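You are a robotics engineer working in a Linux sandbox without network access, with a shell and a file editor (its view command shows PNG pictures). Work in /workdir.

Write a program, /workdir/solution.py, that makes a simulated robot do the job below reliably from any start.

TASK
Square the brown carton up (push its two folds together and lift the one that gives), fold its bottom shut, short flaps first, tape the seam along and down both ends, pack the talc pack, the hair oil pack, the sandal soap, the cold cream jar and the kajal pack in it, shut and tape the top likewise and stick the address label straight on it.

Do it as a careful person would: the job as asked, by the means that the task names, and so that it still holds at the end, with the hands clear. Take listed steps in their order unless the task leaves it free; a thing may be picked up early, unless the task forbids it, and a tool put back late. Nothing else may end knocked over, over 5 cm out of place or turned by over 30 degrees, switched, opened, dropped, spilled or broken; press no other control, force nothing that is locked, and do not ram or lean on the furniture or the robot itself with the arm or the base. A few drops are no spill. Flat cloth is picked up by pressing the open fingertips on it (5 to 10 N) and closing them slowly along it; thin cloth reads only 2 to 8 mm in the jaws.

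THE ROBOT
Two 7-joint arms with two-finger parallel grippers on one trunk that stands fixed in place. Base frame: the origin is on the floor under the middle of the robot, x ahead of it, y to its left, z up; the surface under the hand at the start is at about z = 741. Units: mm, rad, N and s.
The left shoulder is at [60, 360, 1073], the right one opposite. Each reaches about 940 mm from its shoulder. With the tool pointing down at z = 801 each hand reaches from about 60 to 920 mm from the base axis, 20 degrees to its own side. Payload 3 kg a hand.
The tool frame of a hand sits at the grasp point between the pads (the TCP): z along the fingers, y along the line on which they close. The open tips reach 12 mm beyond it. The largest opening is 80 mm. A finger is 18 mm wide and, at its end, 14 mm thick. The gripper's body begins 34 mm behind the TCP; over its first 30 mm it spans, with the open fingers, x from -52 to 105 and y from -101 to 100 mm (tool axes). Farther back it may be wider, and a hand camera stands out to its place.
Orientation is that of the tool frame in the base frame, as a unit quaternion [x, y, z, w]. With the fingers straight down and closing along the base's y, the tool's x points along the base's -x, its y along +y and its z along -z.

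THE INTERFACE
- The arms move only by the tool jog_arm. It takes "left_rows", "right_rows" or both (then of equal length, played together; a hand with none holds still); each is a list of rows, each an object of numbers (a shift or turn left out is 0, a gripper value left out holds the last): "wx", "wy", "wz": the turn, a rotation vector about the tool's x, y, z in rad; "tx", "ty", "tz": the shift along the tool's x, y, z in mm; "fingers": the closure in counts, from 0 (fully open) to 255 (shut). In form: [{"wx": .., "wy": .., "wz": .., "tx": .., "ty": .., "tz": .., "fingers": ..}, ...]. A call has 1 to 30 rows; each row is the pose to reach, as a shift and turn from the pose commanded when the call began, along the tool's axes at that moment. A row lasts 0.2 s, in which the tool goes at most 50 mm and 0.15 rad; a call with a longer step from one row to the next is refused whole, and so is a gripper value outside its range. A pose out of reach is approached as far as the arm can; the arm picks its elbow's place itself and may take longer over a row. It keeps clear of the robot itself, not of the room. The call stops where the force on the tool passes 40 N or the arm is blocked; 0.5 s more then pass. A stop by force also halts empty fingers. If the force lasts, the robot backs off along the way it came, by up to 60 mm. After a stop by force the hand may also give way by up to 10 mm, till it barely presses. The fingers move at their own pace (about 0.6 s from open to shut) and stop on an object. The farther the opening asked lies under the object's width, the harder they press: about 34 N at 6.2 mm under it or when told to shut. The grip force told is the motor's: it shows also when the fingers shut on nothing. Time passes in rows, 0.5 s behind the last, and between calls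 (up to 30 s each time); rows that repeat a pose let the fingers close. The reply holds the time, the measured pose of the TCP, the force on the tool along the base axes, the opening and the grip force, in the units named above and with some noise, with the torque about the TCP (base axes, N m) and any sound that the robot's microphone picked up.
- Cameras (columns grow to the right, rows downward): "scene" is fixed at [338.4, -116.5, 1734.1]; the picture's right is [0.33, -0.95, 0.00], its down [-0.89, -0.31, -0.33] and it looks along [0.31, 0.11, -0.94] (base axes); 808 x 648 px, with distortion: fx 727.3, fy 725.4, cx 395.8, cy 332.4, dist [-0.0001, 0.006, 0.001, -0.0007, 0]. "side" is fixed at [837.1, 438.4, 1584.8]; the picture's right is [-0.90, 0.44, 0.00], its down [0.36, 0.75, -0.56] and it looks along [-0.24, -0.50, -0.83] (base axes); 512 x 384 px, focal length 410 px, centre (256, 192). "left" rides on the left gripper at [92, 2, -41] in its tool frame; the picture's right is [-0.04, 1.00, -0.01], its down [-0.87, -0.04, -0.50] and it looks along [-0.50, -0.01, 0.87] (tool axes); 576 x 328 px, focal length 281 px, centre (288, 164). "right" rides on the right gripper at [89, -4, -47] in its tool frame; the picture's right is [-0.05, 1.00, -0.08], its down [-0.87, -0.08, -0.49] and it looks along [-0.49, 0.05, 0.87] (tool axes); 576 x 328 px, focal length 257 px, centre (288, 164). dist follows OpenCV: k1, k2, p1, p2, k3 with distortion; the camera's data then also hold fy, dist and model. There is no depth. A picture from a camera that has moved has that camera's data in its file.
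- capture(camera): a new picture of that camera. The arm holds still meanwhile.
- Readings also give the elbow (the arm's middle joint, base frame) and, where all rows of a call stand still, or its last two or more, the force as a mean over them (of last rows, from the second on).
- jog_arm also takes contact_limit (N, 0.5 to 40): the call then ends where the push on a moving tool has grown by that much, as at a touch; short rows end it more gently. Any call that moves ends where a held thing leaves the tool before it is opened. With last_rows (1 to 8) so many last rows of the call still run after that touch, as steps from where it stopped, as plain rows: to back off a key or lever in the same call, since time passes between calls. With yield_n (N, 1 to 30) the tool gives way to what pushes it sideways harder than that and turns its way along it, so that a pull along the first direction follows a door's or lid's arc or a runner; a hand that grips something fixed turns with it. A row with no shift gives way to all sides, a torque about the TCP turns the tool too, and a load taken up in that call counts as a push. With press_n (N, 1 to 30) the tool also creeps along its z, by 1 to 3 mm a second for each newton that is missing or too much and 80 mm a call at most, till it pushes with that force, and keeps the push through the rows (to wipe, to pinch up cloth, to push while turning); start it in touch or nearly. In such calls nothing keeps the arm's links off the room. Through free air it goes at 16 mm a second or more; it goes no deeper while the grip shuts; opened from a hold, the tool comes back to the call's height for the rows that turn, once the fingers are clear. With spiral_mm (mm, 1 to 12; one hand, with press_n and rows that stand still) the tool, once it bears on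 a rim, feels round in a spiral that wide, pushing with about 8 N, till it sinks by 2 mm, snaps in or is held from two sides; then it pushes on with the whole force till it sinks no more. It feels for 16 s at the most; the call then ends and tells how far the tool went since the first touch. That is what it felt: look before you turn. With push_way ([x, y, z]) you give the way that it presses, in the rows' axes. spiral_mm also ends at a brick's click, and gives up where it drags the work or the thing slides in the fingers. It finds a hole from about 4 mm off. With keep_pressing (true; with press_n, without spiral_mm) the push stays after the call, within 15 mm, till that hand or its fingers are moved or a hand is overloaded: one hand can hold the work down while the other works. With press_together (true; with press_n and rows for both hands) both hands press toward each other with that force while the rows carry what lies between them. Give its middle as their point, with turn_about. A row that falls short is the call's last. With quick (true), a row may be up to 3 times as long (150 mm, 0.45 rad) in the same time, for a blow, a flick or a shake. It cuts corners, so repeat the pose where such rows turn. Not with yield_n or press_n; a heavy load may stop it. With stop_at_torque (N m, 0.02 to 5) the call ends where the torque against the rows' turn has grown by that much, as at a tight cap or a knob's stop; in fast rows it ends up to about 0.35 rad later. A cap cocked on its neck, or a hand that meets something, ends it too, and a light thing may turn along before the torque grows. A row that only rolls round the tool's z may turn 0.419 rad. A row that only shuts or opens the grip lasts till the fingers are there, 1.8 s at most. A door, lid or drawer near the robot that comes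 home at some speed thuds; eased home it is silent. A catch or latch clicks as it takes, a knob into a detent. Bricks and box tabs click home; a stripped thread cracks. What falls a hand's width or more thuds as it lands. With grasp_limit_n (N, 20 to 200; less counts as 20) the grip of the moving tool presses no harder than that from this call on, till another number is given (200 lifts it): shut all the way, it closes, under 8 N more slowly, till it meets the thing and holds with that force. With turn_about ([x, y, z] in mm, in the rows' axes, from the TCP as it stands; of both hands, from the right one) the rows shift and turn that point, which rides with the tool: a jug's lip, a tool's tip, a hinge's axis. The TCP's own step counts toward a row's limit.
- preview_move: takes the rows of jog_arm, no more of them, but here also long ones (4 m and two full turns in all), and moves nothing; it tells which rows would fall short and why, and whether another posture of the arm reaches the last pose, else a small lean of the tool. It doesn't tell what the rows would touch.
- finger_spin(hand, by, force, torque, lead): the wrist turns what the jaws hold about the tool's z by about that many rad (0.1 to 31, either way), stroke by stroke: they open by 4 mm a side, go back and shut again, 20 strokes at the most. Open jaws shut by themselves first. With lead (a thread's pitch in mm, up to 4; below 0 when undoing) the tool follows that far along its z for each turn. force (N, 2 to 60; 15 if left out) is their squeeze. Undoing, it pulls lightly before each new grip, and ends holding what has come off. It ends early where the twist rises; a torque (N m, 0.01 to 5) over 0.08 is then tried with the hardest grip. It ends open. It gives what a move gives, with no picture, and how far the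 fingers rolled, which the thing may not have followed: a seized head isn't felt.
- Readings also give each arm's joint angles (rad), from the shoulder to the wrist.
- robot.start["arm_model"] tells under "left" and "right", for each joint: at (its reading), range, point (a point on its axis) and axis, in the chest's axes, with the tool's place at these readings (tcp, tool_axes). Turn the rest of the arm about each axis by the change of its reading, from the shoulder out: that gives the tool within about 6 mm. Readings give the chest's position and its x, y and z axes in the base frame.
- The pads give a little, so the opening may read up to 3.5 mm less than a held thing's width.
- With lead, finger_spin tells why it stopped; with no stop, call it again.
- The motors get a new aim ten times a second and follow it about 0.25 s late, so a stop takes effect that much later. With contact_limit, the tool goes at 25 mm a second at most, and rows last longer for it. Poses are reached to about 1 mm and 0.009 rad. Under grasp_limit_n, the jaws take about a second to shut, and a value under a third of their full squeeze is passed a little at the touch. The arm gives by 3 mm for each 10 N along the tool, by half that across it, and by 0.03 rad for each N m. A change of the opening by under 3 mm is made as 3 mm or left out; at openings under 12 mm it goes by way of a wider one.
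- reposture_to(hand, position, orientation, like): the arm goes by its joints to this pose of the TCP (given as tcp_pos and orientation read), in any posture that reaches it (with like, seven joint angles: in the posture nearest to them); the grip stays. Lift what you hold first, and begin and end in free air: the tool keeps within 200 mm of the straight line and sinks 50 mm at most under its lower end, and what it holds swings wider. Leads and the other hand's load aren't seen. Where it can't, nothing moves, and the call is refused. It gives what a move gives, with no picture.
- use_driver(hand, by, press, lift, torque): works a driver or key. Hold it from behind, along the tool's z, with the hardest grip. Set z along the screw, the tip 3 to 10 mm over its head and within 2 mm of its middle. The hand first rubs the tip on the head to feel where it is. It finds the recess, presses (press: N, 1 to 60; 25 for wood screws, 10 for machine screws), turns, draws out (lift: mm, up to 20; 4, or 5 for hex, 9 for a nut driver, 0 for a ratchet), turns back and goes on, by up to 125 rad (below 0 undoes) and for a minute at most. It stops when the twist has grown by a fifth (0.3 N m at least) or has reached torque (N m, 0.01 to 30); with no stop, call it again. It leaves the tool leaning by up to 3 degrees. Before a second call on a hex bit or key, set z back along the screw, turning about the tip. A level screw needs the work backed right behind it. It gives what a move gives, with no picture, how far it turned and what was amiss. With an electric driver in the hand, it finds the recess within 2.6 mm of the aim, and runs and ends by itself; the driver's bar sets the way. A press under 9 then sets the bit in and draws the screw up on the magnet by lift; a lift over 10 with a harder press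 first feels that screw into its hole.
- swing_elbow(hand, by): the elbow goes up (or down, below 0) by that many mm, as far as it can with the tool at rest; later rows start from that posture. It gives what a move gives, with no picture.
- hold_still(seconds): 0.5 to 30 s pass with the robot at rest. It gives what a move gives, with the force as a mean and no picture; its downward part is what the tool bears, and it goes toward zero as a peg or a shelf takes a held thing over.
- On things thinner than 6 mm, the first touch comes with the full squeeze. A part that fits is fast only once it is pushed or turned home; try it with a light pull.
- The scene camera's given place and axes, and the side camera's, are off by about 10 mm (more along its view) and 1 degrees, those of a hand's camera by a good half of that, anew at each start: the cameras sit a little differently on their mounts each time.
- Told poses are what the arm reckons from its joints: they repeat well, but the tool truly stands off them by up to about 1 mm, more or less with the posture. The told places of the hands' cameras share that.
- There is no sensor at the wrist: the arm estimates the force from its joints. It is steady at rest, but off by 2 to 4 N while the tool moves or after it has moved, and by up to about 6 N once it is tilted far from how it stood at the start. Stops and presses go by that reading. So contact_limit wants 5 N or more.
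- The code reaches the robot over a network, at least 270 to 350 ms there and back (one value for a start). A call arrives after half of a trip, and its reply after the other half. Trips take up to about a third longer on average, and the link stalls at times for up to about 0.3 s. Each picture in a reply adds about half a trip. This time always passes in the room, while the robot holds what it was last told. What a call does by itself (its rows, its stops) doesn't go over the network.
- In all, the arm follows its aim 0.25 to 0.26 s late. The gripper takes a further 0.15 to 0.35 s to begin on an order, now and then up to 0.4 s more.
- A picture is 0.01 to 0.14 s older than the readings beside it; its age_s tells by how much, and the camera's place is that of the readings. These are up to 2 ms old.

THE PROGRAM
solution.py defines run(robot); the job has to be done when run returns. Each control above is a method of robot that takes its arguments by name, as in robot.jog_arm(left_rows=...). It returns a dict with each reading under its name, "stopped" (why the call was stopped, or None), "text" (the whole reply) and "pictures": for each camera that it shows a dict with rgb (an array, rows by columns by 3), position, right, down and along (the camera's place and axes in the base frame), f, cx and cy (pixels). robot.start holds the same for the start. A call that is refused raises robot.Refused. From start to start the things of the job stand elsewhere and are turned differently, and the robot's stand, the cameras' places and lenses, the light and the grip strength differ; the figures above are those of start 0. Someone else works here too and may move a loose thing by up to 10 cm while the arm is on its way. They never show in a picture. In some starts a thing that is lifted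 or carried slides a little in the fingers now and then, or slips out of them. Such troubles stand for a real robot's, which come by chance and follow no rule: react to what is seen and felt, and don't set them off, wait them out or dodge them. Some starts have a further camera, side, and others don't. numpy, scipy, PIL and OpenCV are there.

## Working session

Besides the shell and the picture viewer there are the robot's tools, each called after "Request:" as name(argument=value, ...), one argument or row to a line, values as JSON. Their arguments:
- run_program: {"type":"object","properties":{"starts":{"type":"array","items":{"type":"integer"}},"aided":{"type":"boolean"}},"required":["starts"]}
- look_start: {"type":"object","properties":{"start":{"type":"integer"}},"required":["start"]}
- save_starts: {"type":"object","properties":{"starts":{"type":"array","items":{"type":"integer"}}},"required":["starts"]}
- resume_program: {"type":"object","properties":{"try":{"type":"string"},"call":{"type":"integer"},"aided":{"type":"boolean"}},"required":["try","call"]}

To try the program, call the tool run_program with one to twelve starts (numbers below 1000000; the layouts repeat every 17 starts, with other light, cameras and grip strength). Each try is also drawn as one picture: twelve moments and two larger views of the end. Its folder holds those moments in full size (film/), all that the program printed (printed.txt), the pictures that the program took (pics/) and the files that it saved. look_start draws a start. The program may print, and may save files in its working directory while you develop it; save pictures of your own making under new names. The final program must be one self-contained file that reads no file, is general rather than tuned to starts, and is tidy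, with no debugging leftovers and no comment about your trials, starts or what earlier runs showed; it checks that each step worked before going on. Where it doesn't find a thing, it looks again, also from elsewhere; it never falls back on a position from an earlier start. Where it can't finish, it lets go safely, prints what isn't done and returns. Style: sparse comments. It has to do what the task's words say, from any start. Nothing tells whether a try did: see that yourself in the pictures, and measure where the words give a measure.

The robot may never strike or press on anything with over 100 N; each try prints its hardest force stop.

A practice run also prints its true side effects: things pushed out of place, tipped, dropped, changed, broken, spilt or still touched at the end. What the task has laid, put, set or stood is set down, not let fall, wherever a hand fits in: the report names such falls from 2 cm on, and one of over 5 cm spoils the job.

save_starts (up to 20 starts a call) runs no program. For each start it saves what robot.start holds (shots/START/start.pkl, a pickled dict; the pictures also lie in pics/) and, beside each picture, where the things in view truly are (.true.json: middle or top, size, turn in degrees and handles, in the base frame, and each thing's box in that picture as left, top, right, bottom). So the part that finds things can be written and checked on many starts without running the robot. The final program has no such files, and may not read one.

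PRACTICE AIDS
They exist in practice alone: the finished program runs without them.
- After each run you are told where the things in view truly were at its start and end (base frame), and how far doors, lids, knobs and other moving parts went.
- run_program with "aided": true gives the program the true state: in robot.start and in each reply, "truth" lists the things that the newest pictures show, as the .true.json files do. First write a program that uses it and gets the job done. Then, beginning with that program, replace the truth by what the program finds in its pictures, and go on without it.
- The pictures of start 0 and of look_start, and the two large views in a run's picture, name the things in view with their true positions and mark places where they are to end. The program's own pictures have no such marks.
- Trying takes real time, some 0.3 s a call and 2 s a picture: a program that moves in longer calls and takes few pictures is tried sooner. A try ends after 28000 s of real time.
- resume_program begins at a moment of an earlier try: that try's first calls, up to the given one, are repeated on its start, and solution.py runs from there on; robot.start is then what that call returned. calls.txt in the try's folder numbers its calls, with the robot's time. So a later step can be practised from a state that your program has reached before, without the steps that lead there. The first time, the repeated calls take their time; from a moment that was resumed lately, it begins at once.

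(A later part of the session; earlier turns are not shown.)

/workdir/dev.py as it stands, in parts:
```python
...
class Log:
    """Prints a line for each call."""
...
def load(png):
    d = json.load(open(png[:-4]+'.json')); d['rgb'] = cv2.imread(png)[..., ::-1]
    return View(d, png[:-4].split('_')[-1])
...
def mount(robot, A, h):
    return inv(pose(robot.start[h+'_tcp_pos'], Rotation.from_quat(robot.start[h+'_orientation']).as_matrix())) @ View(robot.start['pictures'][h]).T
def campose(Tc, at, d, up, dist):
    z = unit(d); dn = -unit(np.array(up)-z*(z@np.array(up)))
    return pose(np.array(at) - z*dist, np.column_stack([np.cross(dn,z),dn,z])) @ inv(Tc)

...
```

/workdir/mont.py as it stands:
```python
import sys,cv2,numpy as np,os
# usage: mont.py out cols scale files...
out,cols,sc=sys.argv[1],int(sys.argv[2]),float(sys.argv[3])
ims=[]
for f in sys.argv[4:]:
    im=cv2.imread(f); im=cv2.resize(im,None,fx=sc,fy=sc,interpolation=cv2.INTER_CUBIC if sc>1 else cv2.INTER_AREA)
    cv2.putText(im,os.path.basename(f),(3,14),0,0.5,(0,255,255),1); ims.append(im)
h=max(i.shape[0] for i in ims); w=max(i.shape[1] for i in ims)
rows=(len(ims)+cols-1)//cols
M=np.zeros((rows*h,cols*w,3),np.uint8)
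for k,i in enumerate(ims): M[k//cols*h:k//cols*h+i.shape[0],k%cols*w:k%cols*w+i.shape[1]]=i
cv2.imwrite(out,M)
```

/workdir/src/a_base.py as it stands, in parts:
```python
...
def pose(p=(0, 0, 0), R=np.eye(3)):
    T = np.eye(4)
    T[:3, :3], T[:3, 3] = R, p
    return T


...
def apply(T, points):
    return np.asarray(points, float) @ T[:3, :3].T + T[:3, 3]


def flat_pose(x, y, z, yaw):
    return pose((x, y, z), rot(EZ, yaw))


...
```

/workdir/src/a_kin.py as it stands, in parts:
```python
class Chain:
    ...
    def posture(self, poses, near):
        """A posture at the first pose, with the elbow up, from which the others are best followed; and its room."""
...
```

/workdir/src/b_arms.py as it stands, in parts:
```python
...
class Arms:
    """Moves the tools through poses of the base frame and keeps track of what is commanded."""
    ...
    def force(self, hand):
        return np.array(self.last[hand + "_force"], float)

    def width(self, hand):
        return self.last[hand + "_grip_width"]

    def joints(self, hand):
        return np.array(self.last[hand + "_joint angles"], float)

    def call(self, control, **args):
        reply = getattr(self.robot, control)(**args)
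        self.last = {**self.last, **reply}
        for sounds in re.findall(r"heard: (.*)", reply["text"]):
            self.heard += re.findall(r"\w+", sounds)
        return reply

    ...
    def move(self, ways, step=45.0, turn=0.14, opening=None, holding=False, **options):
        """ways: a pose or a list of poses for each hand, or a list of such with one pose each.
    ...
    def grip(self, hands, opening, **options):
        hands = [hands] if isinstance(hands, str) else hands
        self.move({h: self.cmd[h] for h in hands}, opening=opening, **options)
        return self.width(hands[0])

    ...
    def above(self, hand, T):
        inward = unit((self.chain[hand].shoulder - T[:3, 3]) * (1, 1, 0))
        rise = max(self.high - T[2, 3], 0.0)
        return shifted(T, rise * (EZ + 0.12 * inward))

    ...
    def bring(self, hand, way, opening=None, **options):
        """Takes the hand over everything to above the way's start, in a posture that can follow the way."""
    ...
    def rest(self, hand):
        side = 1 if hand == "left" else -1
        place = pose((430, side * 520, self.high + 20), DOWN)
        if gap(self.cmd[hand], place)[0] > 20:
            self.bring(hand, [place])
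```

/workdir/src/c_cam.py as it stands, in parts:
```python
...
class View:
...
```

View /workdir/runs/067_start13/film.png

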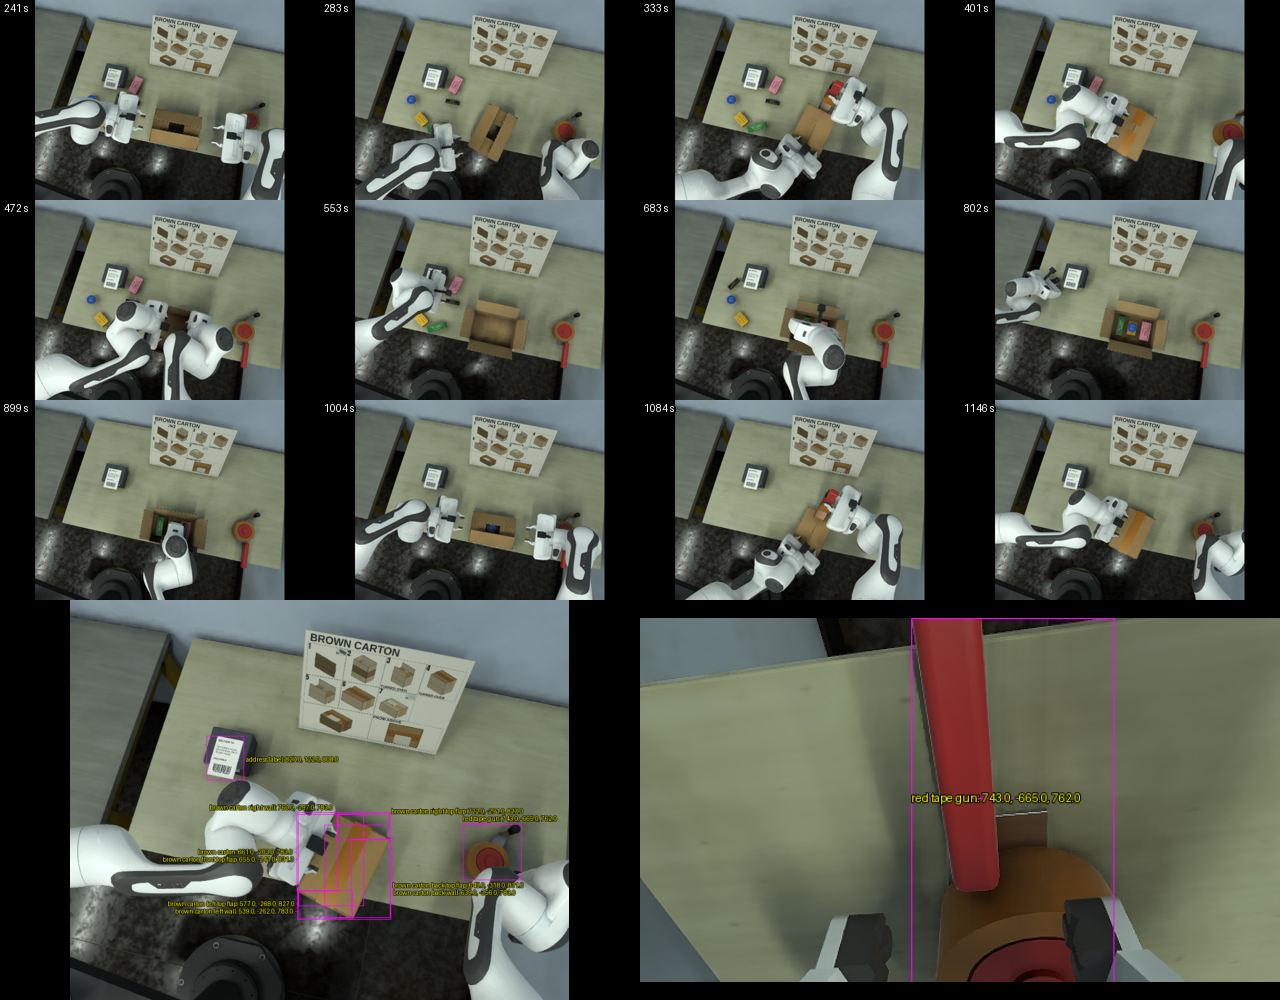

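```bash
cd /workdir; head -9 runs/067_start13/printed.txt | cut -c1-200; grep -l "goal" -r shots/13/pics/*.true.json | head; python3 -c "
import json
d=json.load(open('shots/13/pics/000_scene.true.json')); print(d.keys()); [print(t) for t in d['things'] if 'label' in t['name']]; print({k:v for k,v in d.items() if k!='things'})"; ls v | head -80
```

```text
unspread [1] a=89 yaw 8 off [-1.8  0.6] 0.1 ft-4 lt-34 rt-34
[7] L -52 200 143 F -2 0 4 | R -51 -199 143 F -1 -2 4 | a=89 -2 1 50 yaw90 xz-0 zz90 ft-4 lt-34 rt-34 
[8] L -50 101 125 F -4 11 11 | R -50 -100 125 F -1 -7 13 | a=89 -2 1 50 yaw90 xz-0 zz90 lt82 rt81 
[9] L -50 97 119 F -1 6 11 | R -50 -99 119 F -1 -10 14 | a=89 -2 1 50 yaw90 xz-0 zz90 lt103 rt99 
[10] L -22 95 125 F -5 3 16 | R -20 -96 124 F -2 -6 19 | a=89 -2 0 50 yaw91 xz0 zz90 bt54 ft-4 lt94 rt95 
[11] L -39 94 133 F -1 -1 13 | R -37 -96 132 F -0 -4 17 | a=89 0 0 50 yaw91 xz-0 zz90 bt24 ft-4 lt96 rt98 
[12] L -43 144 137 F -3 -2 1 | R -42 -144 136 F -2 -3 4 | a=89 0 2 50 yaw91 xz-0 zz90 bt20 ft-4 lt79 rt84 
[13] L 61 100 134 F -2 3 2 | R 61 -98 135 F -1 -3 5 | a=89 0 2 50 yaw91 xz-0 zz90 bt20 ft-4 lt79 rt84 
[14] L 47 98 119 F -5 4 10 | R 48 -97 118 F -2 -3 12 | a=89 0 1 50 yaw91 xz-0 zz90 bt20 ft-2 lt102 rt103 
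dict_keys(['time_s', 'things'])
{'name': 'address label', 'centre': [827.0, 122.0, 808.0], 'size': [76.0, 114.0, 0.0], 'yaw': -84.0, 'tilt': 0, 'foot_top_z': [807.0, 809.0], 'box': [221, 220, 281, 291]}
{'name': 'label feeder', 'centre': [853.0, 125.0, 770.0], 'size': [120.0, 118.0, 75.0], 'yaw': -84.0, 'tilt': 0, 'foot_top_z': [733.0, 808.0], 'box': [216, 205, 303, 286]}
{'time_s': 0.0}
a.png
all.png
b.png
c.png
f1.png
f12.png
f13.png
f9.png
leaf.png
m.png
wall_left.png
wall_right.png
```

View /workdir/v/leaf.png

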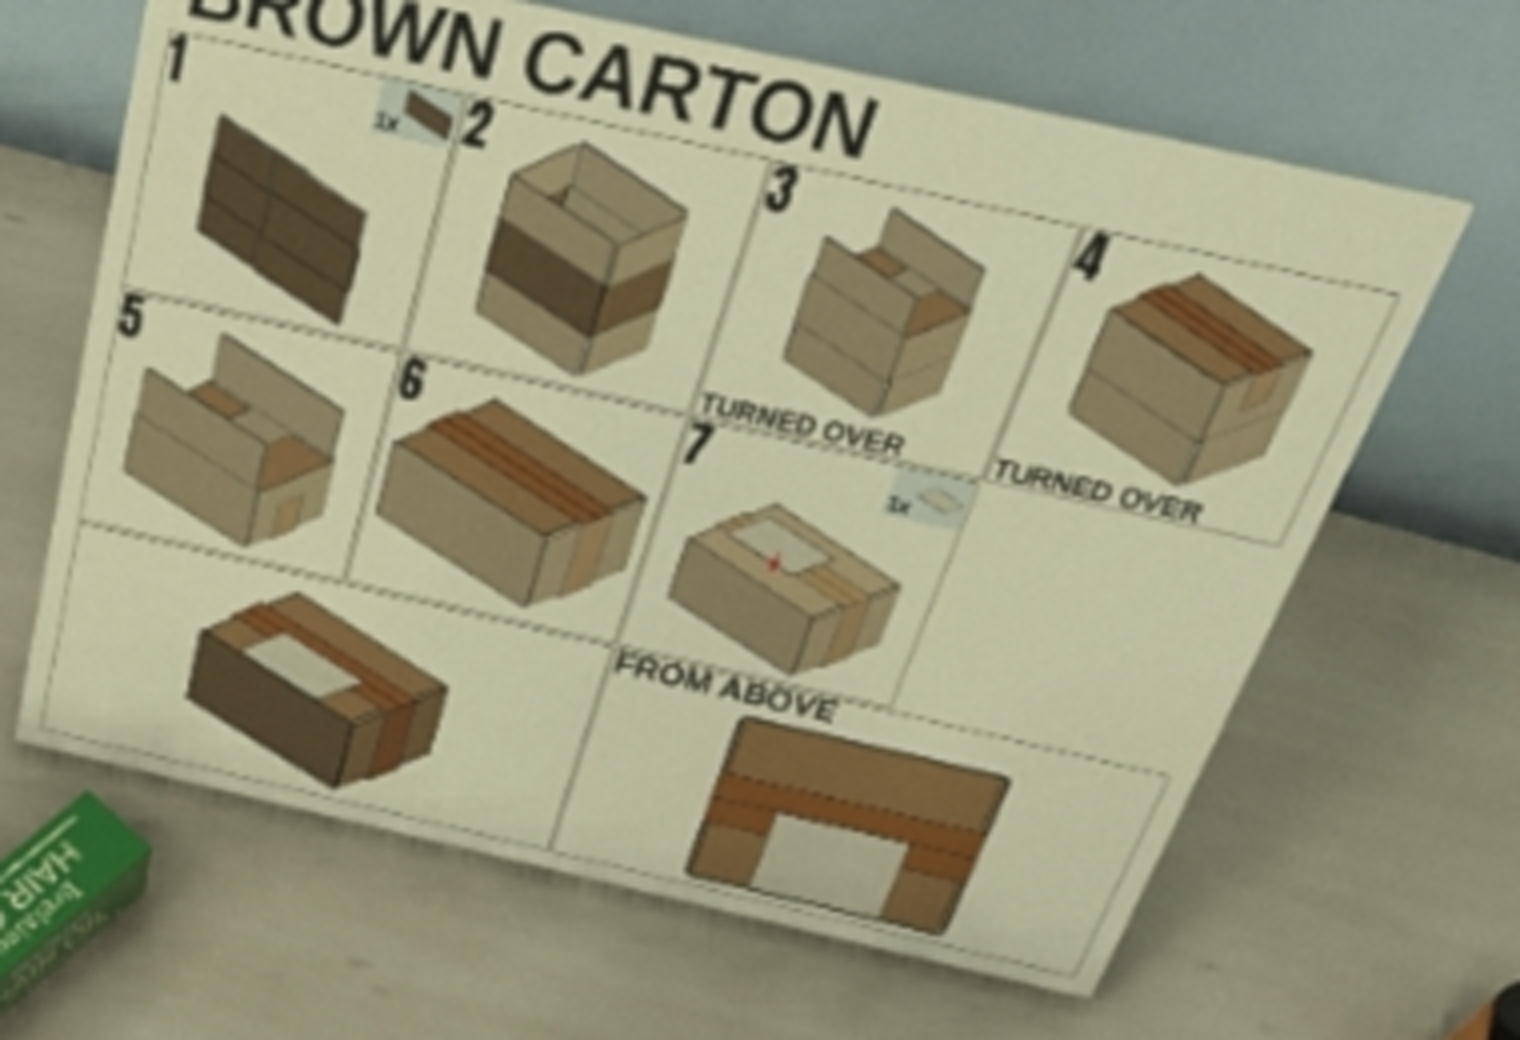

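View /workdir/start0/pics/000_scene.png

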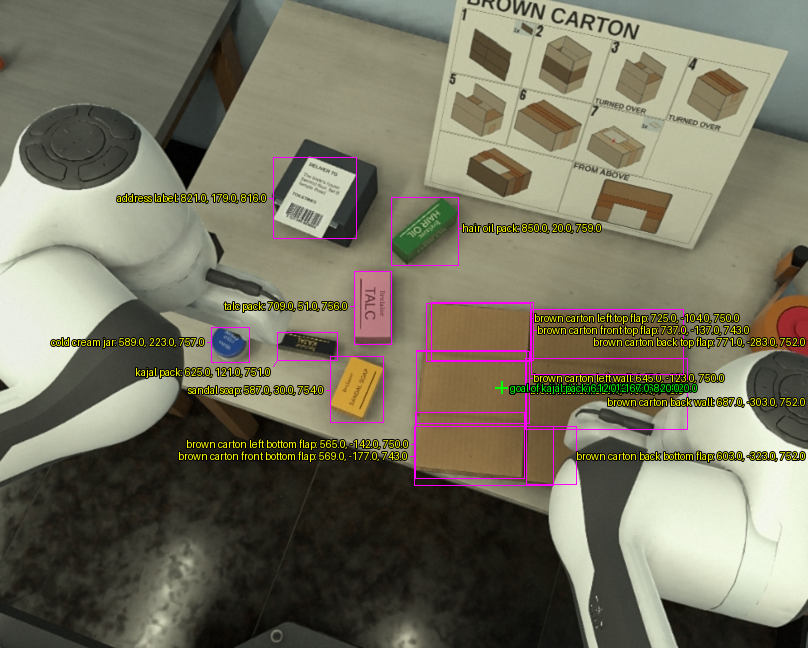

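```bash
cd /workdir && cat > solution.py <<'EOF'
import sys; sys.path.insert(0,'/workdir')
from dev import *
def run(robot):
    robot = Log(robot, 2); A = Arms(robot)
    L=flat_pose(827,122,808,6); K=flat_pose(650,-279.5,833,81)
    def at(L,x,z,t,s=1): return L@pose((x,0,z),rot(EY,t)@aim(EX,s*EY))@pose((0,0,-12))
    def rep(w):
        A.call('capture',camera='left'); t=robot.T['address label']
        print(w,robot.n,'address label' in robot.seen,t['centre'],t['size'],t['yaw'],t['tilt'],t['foot_top_z'],A.force('left'),A.width('left'),A.heard); A.heard=[]
    goal=K@flat_pose(33,0,0,-90)
    for s in (1,-1):
        way=[at(L,-90,30,33,s),at(L,-42,0,33,s),at(L,-120,100,33,s),at(goal,-42,60,33,s),at(goal,-42,15,50,s)]
        print(s,A.chain['left'].posture([A.above('left',way[0])]+way,A.joints('left')))
    A.rest('right')
    A.bring('left',[at(L,-90,30,33),at(L,-42,0,33),at(L,-120,100,33),at(goal,-42,60,33)],24)
    A.go({'left':at(L,-130,70,33)}); rep('far')
    A.go({'left':at(L,-80,0,33)},step=20); rep('near')
    print(A.move({'left':at(L,-42,0,33)},step=5,contact_limit=6)); rep('in')
    A.grip('left',0,grasp_limit_n=20); rep('shut')
    for x,z in ((-42,8),(-42,20),(-50,40),(-70,70),(-120,100)):
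        print(A.move({'left':at(L,x,z,33)},step=4,holding=True)); rep(f'{x} {z}')
    A.call('capture',camera='side')
EOF
```

```text
(no output)
```

Request:
resume_program(
  try="067_start13",
  call=482,
  aided=true,
)

```text
start 13: the program ran to its end; ended at 1181 s after 23 calls; force stops 0; side effects: parcel label is still touched; picture: runs/068_start13/film.png
truly, at the start (base frame, mm): brown carton middle [754.0, -189.0, 735.0], turned -78.0 degrees; talc pack middle [846.0, -1.0, 747.0], turned -8.0 degrees; brown carton inside top [713.0, -198.0, 811.0], turned -78.0 degrees; hair oil pack middle [584.0, 14.0, 750.0], turned 125.0 degrees; sandal soap middle [597.0, 115.0, 746.0], turned 62.0 degrees; cold cream jar middle [683.0, 210.0, 751.0], turned -65.0 degrees; kajal pack middle [746.0, -17.0, 742.0], turned -84.0 degrees; address label middle [827.0, 122.0, 808.0], turned -84.0 degrees; brown carton front bottom flap middle [670.0, -207.0, 735.0], turned to 0.0 degrees (shut 90.0, open 0.0); brown carton left bottom flap middle [666.0, -172.0, 741.0], turned to 0.0 degrees (shut 90.0, open 0.0); brown carton back bottom flap middle [701.0, -353.0, 744.0], turned to 0.0 degrees (shut 90.0, open 0.0); brown carton right bottom flap middle [712.0, -387.0, 737.0], turned to -0.0 degrees (shut 90.0, open 0.0); label feeder middle [853.0, 125.0, 770.0], turned -84.0 degrees; brown carton left wall middle [747.0, -155.0, 741.0], turned to 2.0 degrees (shut 90.0, open 0.0); brown carton back wall middle [785.0, -336.0, 744.0], turned to 178.0 degrees (shut 90.0, open 0.0); brown carton left top flap middle [828.0, -138.0, 741.0], turned to 0.0 degrees (shut 90.0, open 0.0)
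truly, at the end (base frame, mm): brown carton middle [661.0, -203.0, 783.0], turned -9.0 degrees; address label middle [738.0, 112.0, 876.0], turned -84.0 degrees; label feeder middle [853.0, 125.0, 770.0], turned -84.0 degrees; brown carton front top flap middle [655.0, -241.0, 831.0], turned to 90.2 degrees (shut 90.0, open 0.0); brown carton back top flap middle [645.0, -318.0, 831.0], turned to 90.1 degrees (shut 90.0, open 0.0); brown carton left top flap middle [577.0, -267.0, 827.0], turned to 89.9 degrees (shut 90.0, open 0.0); brown carton back wall middle [639.0, -355.0, 783.0], turned to 90.9 degrees (shut 90.0, open 0.0); brown carton left wall middle [540.0, -262.0, 783.0], turned to 89.1 degrees (shut 90.0, open 0.0); brown carton right top flap middle [723.0, -291.0, 827.0], turned to 89.9 degrees (shut 90.0, open 0.0); brown carton right wall middle [761.0, -297.0, 783.0], turned to 89.1 degrees (shut 90.0, open 0.0)
truly, parts that move: brown carton front bottom flap turns from 90 (shut) to 0 (open) degrees: 0 at the start, 0 to 90 on the way, 90 at the end; brown carton left bottom flap turns from 90 (shut) to 0 (open) degrees: 0 at the start, 0 to 89.7 on the way, 89.7 at the end; brown carton back bottom flap turns from 90 (shut) to 0 (open) degrees: 0 at the start, 0 to 90 on the way, 90 at the end; brown carton right bottom flap turns from 90 (shut) to 0 (open) degrees: -0 at the start, -0 to 89.7 on the way, 89.7 at the end; brown carton left wall turns from 90 (shut) to 0 (open) degrees: 2 at the start, 2 to 89.1 on the way, 89.1 at the end; brown carton back wall turns from 90 (shut) to 0 (open) degrees: 178 at the start, 90.9 to 178 on the way, 90.9 at the end; brown carton left top flap turns from 90 (shut) to 0 (open) degrees: 0 at the start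, -34.4 to 104.3 on the way, 89.9 at the end; brown carton back top flap turns from 90 (shut) to 0 (open) degrees: 0.5 at the start, 0.5 to 90.3 on the way, 90.1 at the end
1 (array([-0. ,  0.3,  0.4,  2. , -1.7,  0.5,  0.3]), np.float64(0.3775584718412782))
-1 (array([-0. ,  0.3,  0.4,  2. , -1.7,  0.5, -2.8]), np.float64(0.3477588706493073))
far 6 True [827.0, 122.0, 808.0] [76.0, 114.0, 0.0] -84.0 0 [807.0, 809.0] [1.5 0.5 1. ] 24.0 []
near 8 True [827.0, 122.0, 808.0] [76.0, 114.0, 0.0] -84.0 0 [807.0, 809.0] [ 3.   0.3 -0.8] 24.0 []
None
in 10 True [827.0, 122.0, 808.0] [76.0, 114.0, 0.0] -84.0 0 [807.0, 809.0] [ 1.  -0.5 -0.3] 24.0 []
shut 12 True [828.0, 122.0, 815.0] [76.0, 114.0, 0.0] -84.0 0 [808.0, 822.0] [-2.2  3.3 14.4] 2.8 []
None
-42 8 14 True [830.0, 122.0, 818.0] [76.0, 114.0, 0.0] -84.0 0 [808.0, 828.0] [6.1 1.  8.2] 0.4 []
None
-42 20 16 True [826.0, 122.0, 821.0] [76.0, 114.0, 0.0] -84.0 7 [808.0, 834.0] [ 1.9  1.1 -2. ] 0.2 []
None
-50 40 18 True [816.0, 120.0, 831.0] [76.0, 114.0, 0.0] -84.0 24 [808.0, 854.0] [ 2.8  0.7 -0.7] 0.2 []
None
-70 70 20 True [787.0, 117.0, 846.0] [76.0, 114.0, 0.0] -84.0 45 [808.0, 885.0] [ 2.2  0.4 -0.7] 0.2 []
None
-120 100 22 True [738.0, 112.0, 876.0] [76.0, 114.0, 0.0] -84.0 45 [838.0, 915.0] [ 3.2  0.2 -1.7] 0.2 []
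```

```bash
cd /workdir && f=$(ls runs/068_start13/pics/*_left.png | tail -9); python3 mont.py v/a.png 3 1 $f; python3 -c "
import cv2; im=cv2.imread('runs/068_start13/film.png'); cv2.imwrite('v/b.png',im[600:])"
```

```text
(no output)
```

View /workdir/v/a.png

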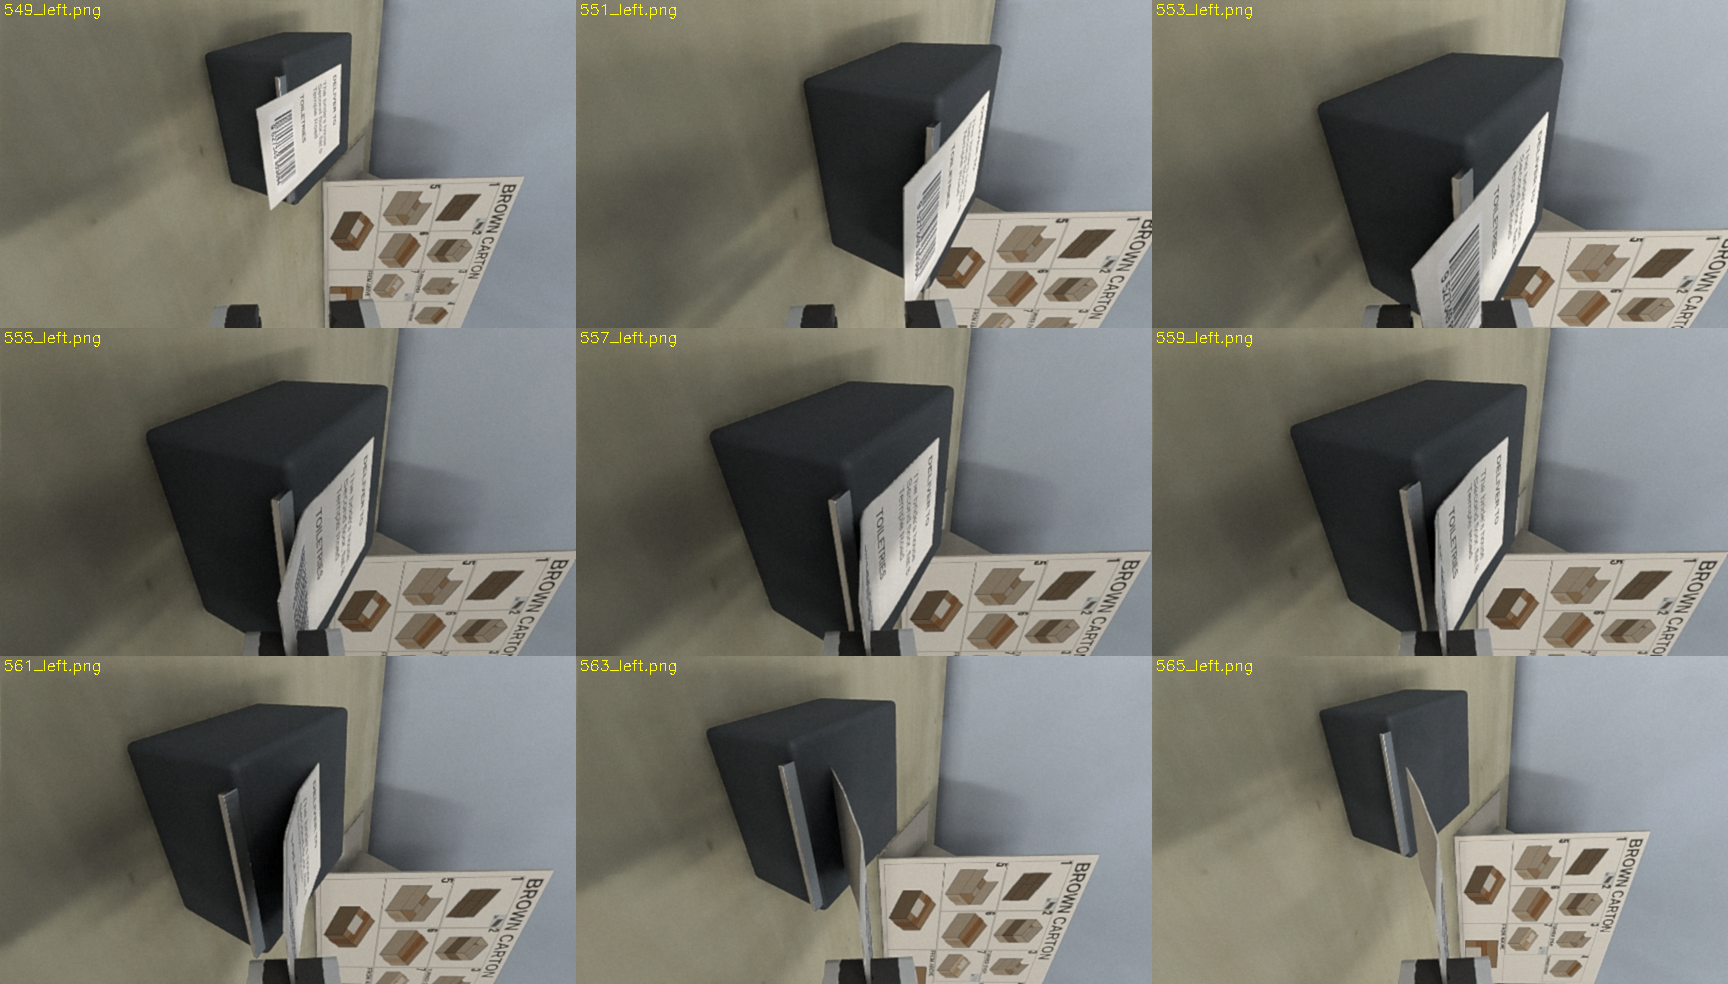

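```bash
cd /workdir && cat > solution.py <<'EOF'
import sys; sys.path.insert(0,'/workdir')
from dev import *
def run(robot):
    robot = Log(robot, 2); A = Arms(robot)
    L=flat_pose(827,122,808,6); K=flat_pose(650,-279.5,833,81)
    def at(L,x,z,t,y=0): return L@pose((x,y,z),rot(EY,t)@aim(EX,EY))@pose((0,0,-12))
    goal=K@flat_pose(33,0,0,-90)
    def rep(w,cam='left'):
        A.call('capture',camera=cam); t=robot.T['address label']
        print(w,robot.n,'address label' in robot.seen,apply(inv(goal),t['centre']),t['yaw'],t['tilt'],t['foot_top_z'],A.force('left'),A.width('left'),A.heard); A.heard=[]
    Tc=inv(A.cmd['right'])@View(A.call('capture',camera='right')['pictures']['right']).T
    eye=campose(Tc,goal[:3,3]+(0,0,10),(0.1,1,-0.3),EZ,220)
    A.bring('right',[eye]); A.go({'right':eye})
    A.bring('left',[at(L,-90,30,33),at(L,-42,0,33),at(L,-120,100,33),at(goal,-42,60,33)],24)
    A.go({'left':at(L,-80,3,33)},step=30)
    A.go({'left':at(L,-44,3,33)},step=5,contact_limit=6)
    A.grip('left',0,grasp_limit_n=20); rep('shut')
    A.go({'left':[at(L,x,z,33) for x,z in ((-43,10),(-41,22),(-45,45),(-70,80),(-90,130))]},step=6); rep('up')
    A.go({'left':at(goal,-15,110,35)},step=25,turn=0.08); rep('over','right')
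    for x,z,t in ((-14,76,35),(-15,68,36),(-22,56,42),(-29,42,50),(-34,28,57),(-37,18,60)):
        A.go({'left':at(goal,x,z,t)},step=4); rep(f'{x} {z}','right')
    A.grip('left',16); rep('open','right')
    for x,z,t in ((-50,18,60),(-75,18,60)):
        A.go({'left':at(goal,x,z,t)},step=3); rep(f'{x} {z}','right')
    A.go({'left':at(goal,-75,80,70)},step=20); rep('off','right'); A.call('capture',camera='left')
EOF
```

```text
(no output)
```

Request:
resume_program(
  try="067_start13",
  call=482,
  aided=true,
)

```text
start 13: the program crashed; ended at 1155 s after 5 calls; force stops 1, the hardest at 51 N; side effects: none; picture: runs/069_start13/film.png
truly, at the start (base frame, mm): brown carton middle [754.0, -189.0, 735.0], turned -78.0 degrees; talc pack middle [846.0, -1.0, 747.0], turned -8.0 degrees; brown carton inside top [713.0, -198.0, 811.0], turned -78.0 degrees; hair oil pack middle [584.0, 14.0, 750.0], turned 125.0 degrees; sandal soap middle [597.0, 115.0, 746.0], turned 62.0 degrees; cold cream jar middle [683.0, 210.0, 751.0], turned -65.0 degrees; kajal pack middle [746.0, -17.0, 742.0], turned -84.0 degrees; address label middle [827.0, 122.0, 808.0], turned -84.0 degrees; brown carton front bottom flap middle [670.0, -207.0, 735.0], turned to 0.0 degrees (shut 90.0, open 0.0); brown carton left bottom flap middle [666.0, -172.0, 741.0], turned to 0.0 degrees (shut 90.0, open 0.0); brown carton back bottom flap middle [701.0, -353.0, 744.0], turned to 0.0 degrees (shut 90.0, open 0.0); brown carton right bottom flap middle [712.0, -387.0, 737.0], turned to -0.0 degrees (shut 90.0, open 0.0); label feeder middle [853.0, 125.0, 770.0], turned -84.0 degrees; brown carton left wall middle [747.0, -155.0, 741.0], turned to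 2.0 degrees (shut 90.0, open 0.0); brown carton back wall middle [785.0, -336.0, 744.0], turned to 178.0 degrees (shut 90.0, open 0.0); brown carton left top flap middle [828.0, -138.0, 741.0], turned to 0.0 degrees (shut 90.0, open 0.0)
truly, at the end (base frame, mm): brown carton middle [661.0, -203.0, 783.0], turned -9.0 degrees; address label middle [827.0, 122.0, 808.0], turned -84.0 degrees; brown carton back top flap middle [645.0, -318.0, 831.0], turned to 90.1 degrees (shut 90.0, open 0.0); brown carton front top flap middle [655.0, -241.0, 831.0], turned to 90.2 degrees (shut 90.0, open 0.0); brown carton back wall middle [639.0, -355.0, 783.0], turned to 90.9 degrees (shut 90.0, open 0.0); brown carton left top flap middle [577.0, -267.0, 827.0], turned to 89.9 degrees (shut 90.0, open 0.0); brown carton right top flap middle [723.0, -291.0, 827.0], turned to 89.9 degrees (shut 90.0, open 0.0); brown carton right wall middle [761.0, -297.0, 783.0], turned to 89.1 degrees (shut 90.0, open 0.0); brown carton left wall middle [540.0, -262.0, 783.0], turned to 89.1 degrees (shut 90.0, open 0.0); red tape gun middle [743.0, -665.0, 762.0], turned 5.0 degrees; label feeder middle [853.0, 125.0, 770.0], turned -84.0 degrees
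truly, parts that move: brown carton front bottom flap turns from 90 (shut) to 0 (open) degrees: 0 at the start, 0 to 0 on the way, 0 at the end; brown carton left bottom flap turns from 90 (shut) to 0 (open) degrees: 0 at the start, 0 to 0 on the way, 0 at the end; brown carton back bottom flap turns from 90 (shut) to 0 (open) degrees: 0 at the start, 0 to 0 on the way, 0 at the end; brown carton right bottom flap turns from 90 (shut) to 0 (open) degrees: -0 at the start, -0 to -0 on the way, -0 at the end; brown carton left wall turns from 90 (shut) to 0 (open) degrees: 2 at the start, 2 to 89.1 on the way, 89.1 at the end; brown carton back wall turns from 90 (shut) to 0 (open) degrees: 178 at the start, 90.9 to 178 on the way, 90.9 at the end; brown carton left top flap turns from 90 (shut) to 0 (open) degrees: 0 at the start, 0 to 89.9 on the way, 89.9 at the end; brown carton front top flap turns from 90 (shut) to 0 (open) degrees: 90.2 at the start, 90.2 to 90.2 on the way, 90.2 at the end
Traceback (most recent call last):
  File "solution.py", line 13, in run
    A.bring('right',[eye]); A.go({'right':eye})
                            ~~~~^^^^^^^^^^^^^^^
  File "/workdir/src/b_arms.py", line 87, in go
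    raise Failed("a move was stopped: " + why)
dev.Failed: a move was stopped: stopped in row 5 (right hand): the force on the tool passed its limit at 51 N (the readings are from after the stop); the commanded pose is now the measured one
```

```bash
cd /workdir && sed -i 's/eye=campose(Tc,goal\[:3,3\]+(0,0,10),(0.1,1,-0.3),EZ,220)/eye=campose(Tc,goal[:3,3]+(0,0,20),(0.15,1,-0.35),-EZ,200)/' solution.py && grep -n "eye=" solution.py
```

```text
12:    eye=campose(Tc,goal[:3,3]+(0,0,20),(0.15,1,-0.35),-EZ,200)
```

Request:
resume_program(
  try="067_start13",
  call=482,
  aided=true,
)

```text
start 13: the program ran to its end; ended at 1201 s after 35 calls; force stops 0; side effects: none; picture: runs/070_start13/film.png
truly, at the start (base frame, mm): brown carton middle [754.0, -189.0, 735.0], turned -78.0 degrees; talc pack middle [846.0, -1.0, 747.0], turned -8.0 degrees; brown carton inside top [713.0, -198.0, 811.0], turned -78.0 degrees; hair oil pack middle [584.0, 14.0, 750.0], turned 125.0 degrees; sandal soap middle [597.0, 115.0, 746.0], turned 62.0 degrees; cold cream jar middle [683.0, 210.0, 751.0], turned -65.0 degrees; kajal pack middle [746.0, -17.0, 742.0], turned -84.0 degrees; address label middle [827.0, 122.0, 808.0], turned -84.0 degrees; brown carton front bottom flap middle [670.0, -207.0, 735.0], turned to 0.0 degrees (shut 90.0, open 0.0); brown carton left bottom flap middle [666.0, -172.0, 741.0], turned to 0.0 degrees (shut 90.0, open 0.0); brown carton back bottom flap middle [701.0, -353.0, 744.0], turned to 0.0 degrees (shut 90.0, open 0.0); brown carton right bottom flap middle [712.0, -387.0, 737.0], turned to -0.0 degrees (shut 90.0, open 0.0); label feeder middle [853.0, 125.0, 770.0], turned -84.0 degrees; brown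 carton left wall middle [747.0, -155.0, 741.0], turned to 2.0 degrees (shut 90.0, open 0.0); brown carton back wall middle [785.0, -336.0, 744.0], turned to 178.0 degrees (shut 90.0, open 0.0); brown carton left top flap middle [828.0, -138.0, 741.0], turned to 0.0 degrees (shut 90.0, open 0.0)
truly, at the end (base frame, mm): brown carton middle [655.0, -203.0, 783.0], turned -9.0 degrees; address label middle [653.0, -247.0, 833.0], turned -98.0 degrees; brown carton back top flap middle [640.0, -317.0, 831.0], turned to 90.1 degrees (shut 90.0, open 0.0); brown carton left top flap middle [572.0, -267.0, 827.0], turned to 89.9 degrees (shut 90.0, open 0.0); brown carton front top flap middle [650.0, -241.0, 831.0], turned to 90.2 degrees (shut 90.0, open 0.0); brown carton right top flap middle [717.0, -291.0, 827.0], turned to 89.9 degrees (shut 90.0, open 0.0); brown carton back wall middle [634.0, -355.0, 783.0], turned to 90.9 degrees (shut 90.0, open 0.0); brown carton left wall middle [534.0, -262.0, 783.0], turned to 89.1 degrees (shut 90.0, open 0.0); brown carton right wall middle [755.0, -296.0, 783.0], turned to 89.1 degrees (shut 90.0, open 0.0); red tape gun middle [743.0, -665.0, 762.0], turned 5.0 degrees
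truly, parts that move: brown carton front bottom flap turns from 90 (shut) to 0 (open) degrees: 0 at the start, 0 to 0 on the way, 0 at the end; brown carton left bottom flap turns from 90 (shut) to 0 (open) degrees: 0 at the start, 0 to 0 on the way, 0 at the end; brown carton back bottom flap turns from 90 (shut) to 0 (open) degrees: 0 at the start, 0 to 0 on the way, 0 at the end; brown carton right bottom flap turns from 90 (shut) to 0 (open) degrees: -0 at the start, -0 to -0 on the way, -0 at the end; brown carton left wall turns from 90 (shut) to 0 (open) degrees: 2 at the start, 2 to 89.1 on the way, 89.1 at the end; brown carton back wall turns from 90 (shut) to 0 (open) degrees: 178 at the start, 90.9 to 178 on the way, 90.9 at the end; brown carton left top flap turns from 90 (shut) to 0 (open) degrees: 0 at the start, 0 to 89.9 on the way, 89.9 at the end; brown carton front top flap turns from 90 (shut) to 0 (open) degrees: 90.2 at the start, 90.2 to 90.2 on the way, 90.2 at the end
shut 10 True [114.  391.6 -18. ] -84.0 0 [808.0, 823.0] [-1.7  2.6 10.5] 1.6 []
up 12 True [ 56.5 377.4  71. ] -84.0 46 [866.0, 943.0] [ 1.8  1.1 -0.3] 0.2 []
over 14 True [17.   0.6 76. ] -99.0 47 [869.0, 949.0] [0.8 1.3 0.1] 0.2 []
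-14 76 16 True [18.1 -0.3 42. ] -99.0 47 [835.0, 915.0] [ 0.8 -0.5  1.5] 0.2 []
-15 68 18 True [19.9  1.  37. ] -99.0 43 [833.0, 907.0] [1.4 0.9 1.1] 0.2 []
-22 56 20 True [17.   0.6 31. ] -99.0 34 [832.0, 896.0] [2.5 1.3 0.4] 0.2 []
-29 42 22 True [12.9  0.9 25. ] -99.0 25 [832.0, 883.0] [2.7 0.2 0.3] 0.2 []
-34 28 24 True [ 8.9  0.3 18. ] -99.0 5 [833.0, 870.0] [2.4 0.6 1. ] 0.2 []
-37 18 26 True [ 6.9 -0.  16. ] -99.0 0 [832.0, 865.0] [3.8 1.5 7.2] 0.2 []
open 28 True [ 2.8  0.4 14. ] -98.0 1 [833.0, 861.0] [0.8 0.6 0.2] 16.2 []
-50 18 30 True [-1.1 -0.3  7. ] -98.0 0 [833.0, 847.0] [ 1.6 -0.6 -1.2] 16.2 []
-75 18 32 True [-2.1 -0.4  0. ] -98.0 0 [833.0, 834.0] [ 1.4  0.7 -1.2] 16.2 []
off 34 True [-2.1 -0.4  0. ] -98.0 0 [833.0, 834.0] [ 1.2  1.  -1. ] 16.2 []
```

```bash
cd /workdir && f=$(ls runs/070_start13/pics/*.png | tail -11 | sed -n '3p;5p;7p;8p;9p;11p'); python3 mont.py v/a.png 3 1 $f
```

```text
(no output)
```

View /workdir/v/a.png

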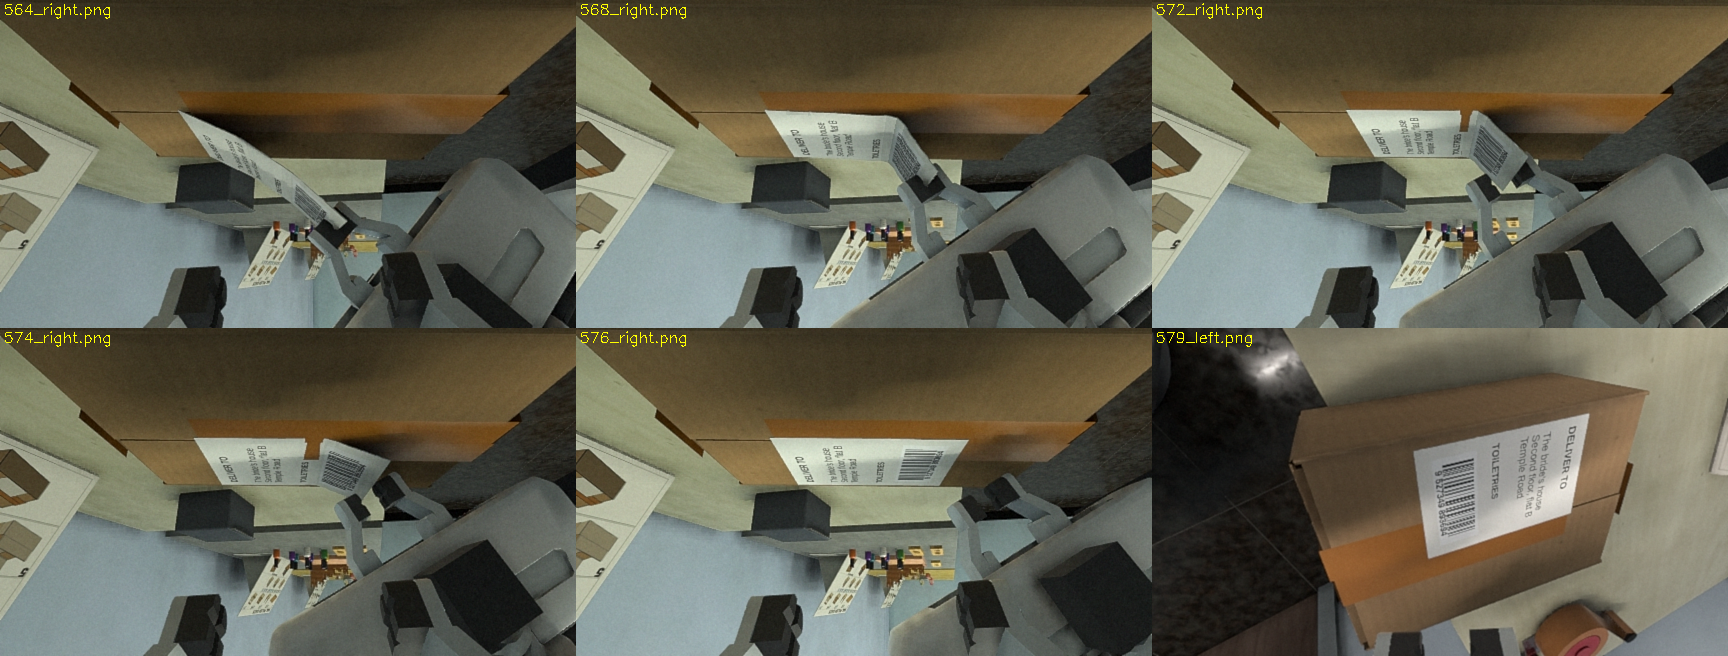

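```bash
cd /workdir
cat > solution.py <<'EOF'
import sys; sys.path.insert(0,'/workdir')
from dev import *
def run(robot):
    robot = Log(robot, 2); A = Arms(robot)
    K=flat_pose(650,-279.5,833,81)
    Tc=inv(A.cmd['right'])@View(A.call('capture',camera='right')['pictures']['right']).T
    A.rest('left')
    for at,d,up,dist in (((0,0,0),(0.01,0,-1),EY,230),((0,-100,-10),(-0.6,0.1,-1),EX,170),((0,100,-20),(1,-0.1,-0.8),-EZ,190),((0,-100,-10),(0,1,-0.5),-EZ,170),((0,100,-10),(0.3,1,-0.5),-EZ,170)):
        eye=campose(Tc,apply(K,at),d,up,dist)
        try: A.bring('right',[eye]); A.go({'right':eye}); A.call('capture',camera='right')
        except Failed as e: print(e)
    A.rest('right'); A.call('capture',camera='side'); A.call('capture',camera='scene')
EOF
```

```text
(no output)
```

Request:
resume_program(
  try="067_start13",
  call=482,
  aided=true,
)

```text
start 13: the program ran to its end; ended at 1203 s after 30 calls; force stops 0; side effects: none; picture: runs/071_start13/film.png
truly, at the start (base frame, mm): brown carton middle [754.0, -189.0, 735.0], turned -78.0 degrees; talc pack middle [846.0, -1.0, 747.0], turned -8.0 degrees; brown carton inside top [713.0, -198.0, 811.0], turned -78.0 degrees; hair oil pack middle [584.0, 14.0, 750.0], turned 125.0 degrees; sandal soap middle [597.0, 115.0, 746.0], turned 62.0 degrees; cold cream jar middle [683.0, 210.0, 751.0], turned -65.0 degrees; kajal pack middle [746.0, -17.0, 742.0], turned -84.0 degrees; address label middle [827.0, 122.0, 808.0], turned -84.0 degrees; brown carton front bottom flap middle [670.0, -207.0, 735.0], turned to 0.0 degrees (shut 90.0, open 0.0); brown carton left bottom flap middle [666.0, -172.0, 741.0], turned to 0.0 degrees (shut 90.0, open 0.0); brown carton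 back bottom flap middle [701.0, -353.0, 744.0], turned to 0.0 degrees (shut 90.0, open 0.0); brown carton right bottom flap middle [712.0, -387.0, 737.0], turned to -0.0 degrees (shut 90.0, open 0.0); label feeder middle [853.0, 125.0, 770.0], turned -84.0 degrees; brown carton left wall middle [747.0, -155.0, 741.0], turned to 2.0 degrees (shut 90.0, open 0.0); brown carton back wall middle [785.0, -336.0, 744.0], turned to 178.0 degrees (shut 90.0, open 0.0); brown carton left top flap middle [828.0, -138.0, 741.0], turned to 0.0 degrees (shut 90.0, open 0.0)
truly, at the end (base frame, mm): brown carton middle [661.0, -203.0, 783.0], turned -9.0 degrees; address label middle [827.0, 122.0, 808.0], turned -84.0 degrees; brown carton back top flap middle [645.0, -318.0, 831.0], turned to 90.1 degrees (shut 90.0, open 0.0); brown carton left top flap middle [577.0, -267.0, 827.0], turned to 89.9 degrees (shut 90.0, open 0.0); brown carton back wall middle [639.0, -355.0, 783.0], turned to 90.9 degrees (shut 90.0, open 0.0); brown carton left wall middle [540.0, -262.0, 783.0], turned to 89.1 degrees (shut 90.0, open 0.0); brown carton front top flap middle [655.0, -241.0, 831.0], turned to 90.2 degrees (shut 90.0, open 0.0); brown carton right top flap middle [723.0, -291.0, 827.0], turned to 89.9 degrees (shut 90.0, open 0.0)
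truly, parts that move: brown carton front bottom flap turns from 90 (shut) to 0 (open) degrees: 0 at the start, 0 to 0 on the way, 0 at the end; brown carton left bottom flap turns from 90 (shut) to 0 (open) degrees: 0 at the start, 0 to 0 on the way, 0 at the end; brown carton back bottom flap turns from 90 (shut) to 0 (open) degrees: 0 at the start, 0 to 0 on the way, 0 at the end; brown carton right bottom flap turns from 90 (shut) to 0 (open) degrees: -0 at the start, -0 to -0 on the way, -0 at the end; brown carton left wall turns from 90 (shut) to 0 (open) degrees: 2 at the start, 2 to 89.1 on the way, 89.1 at the end; brown carton back wall turns from 90 (shut) to 0 (open) degrees: 178 at the start, 90.9 to 178 on the way, 90.9 at the end; brown carton left top flap turns from 90 (shut) to 0 (open) degrees: 0 at the start, 0 to 89.9 on the way, 89.9 at the end; brown carton front top flap turns from 90 (shut) to 0 (open) degrees: 90.2 at the start, 90.2 to 90.2 on the way, 90.2 at the end
```

```bash
cd /workdir && f=$(ls runs/071_start13/pics/*_right.png | tail -5); python3 mont.py v/a.png 3 1 $f $(ls runs/071_start13/pics/*_side.png | tail -1)
```

```text
(no output)
```

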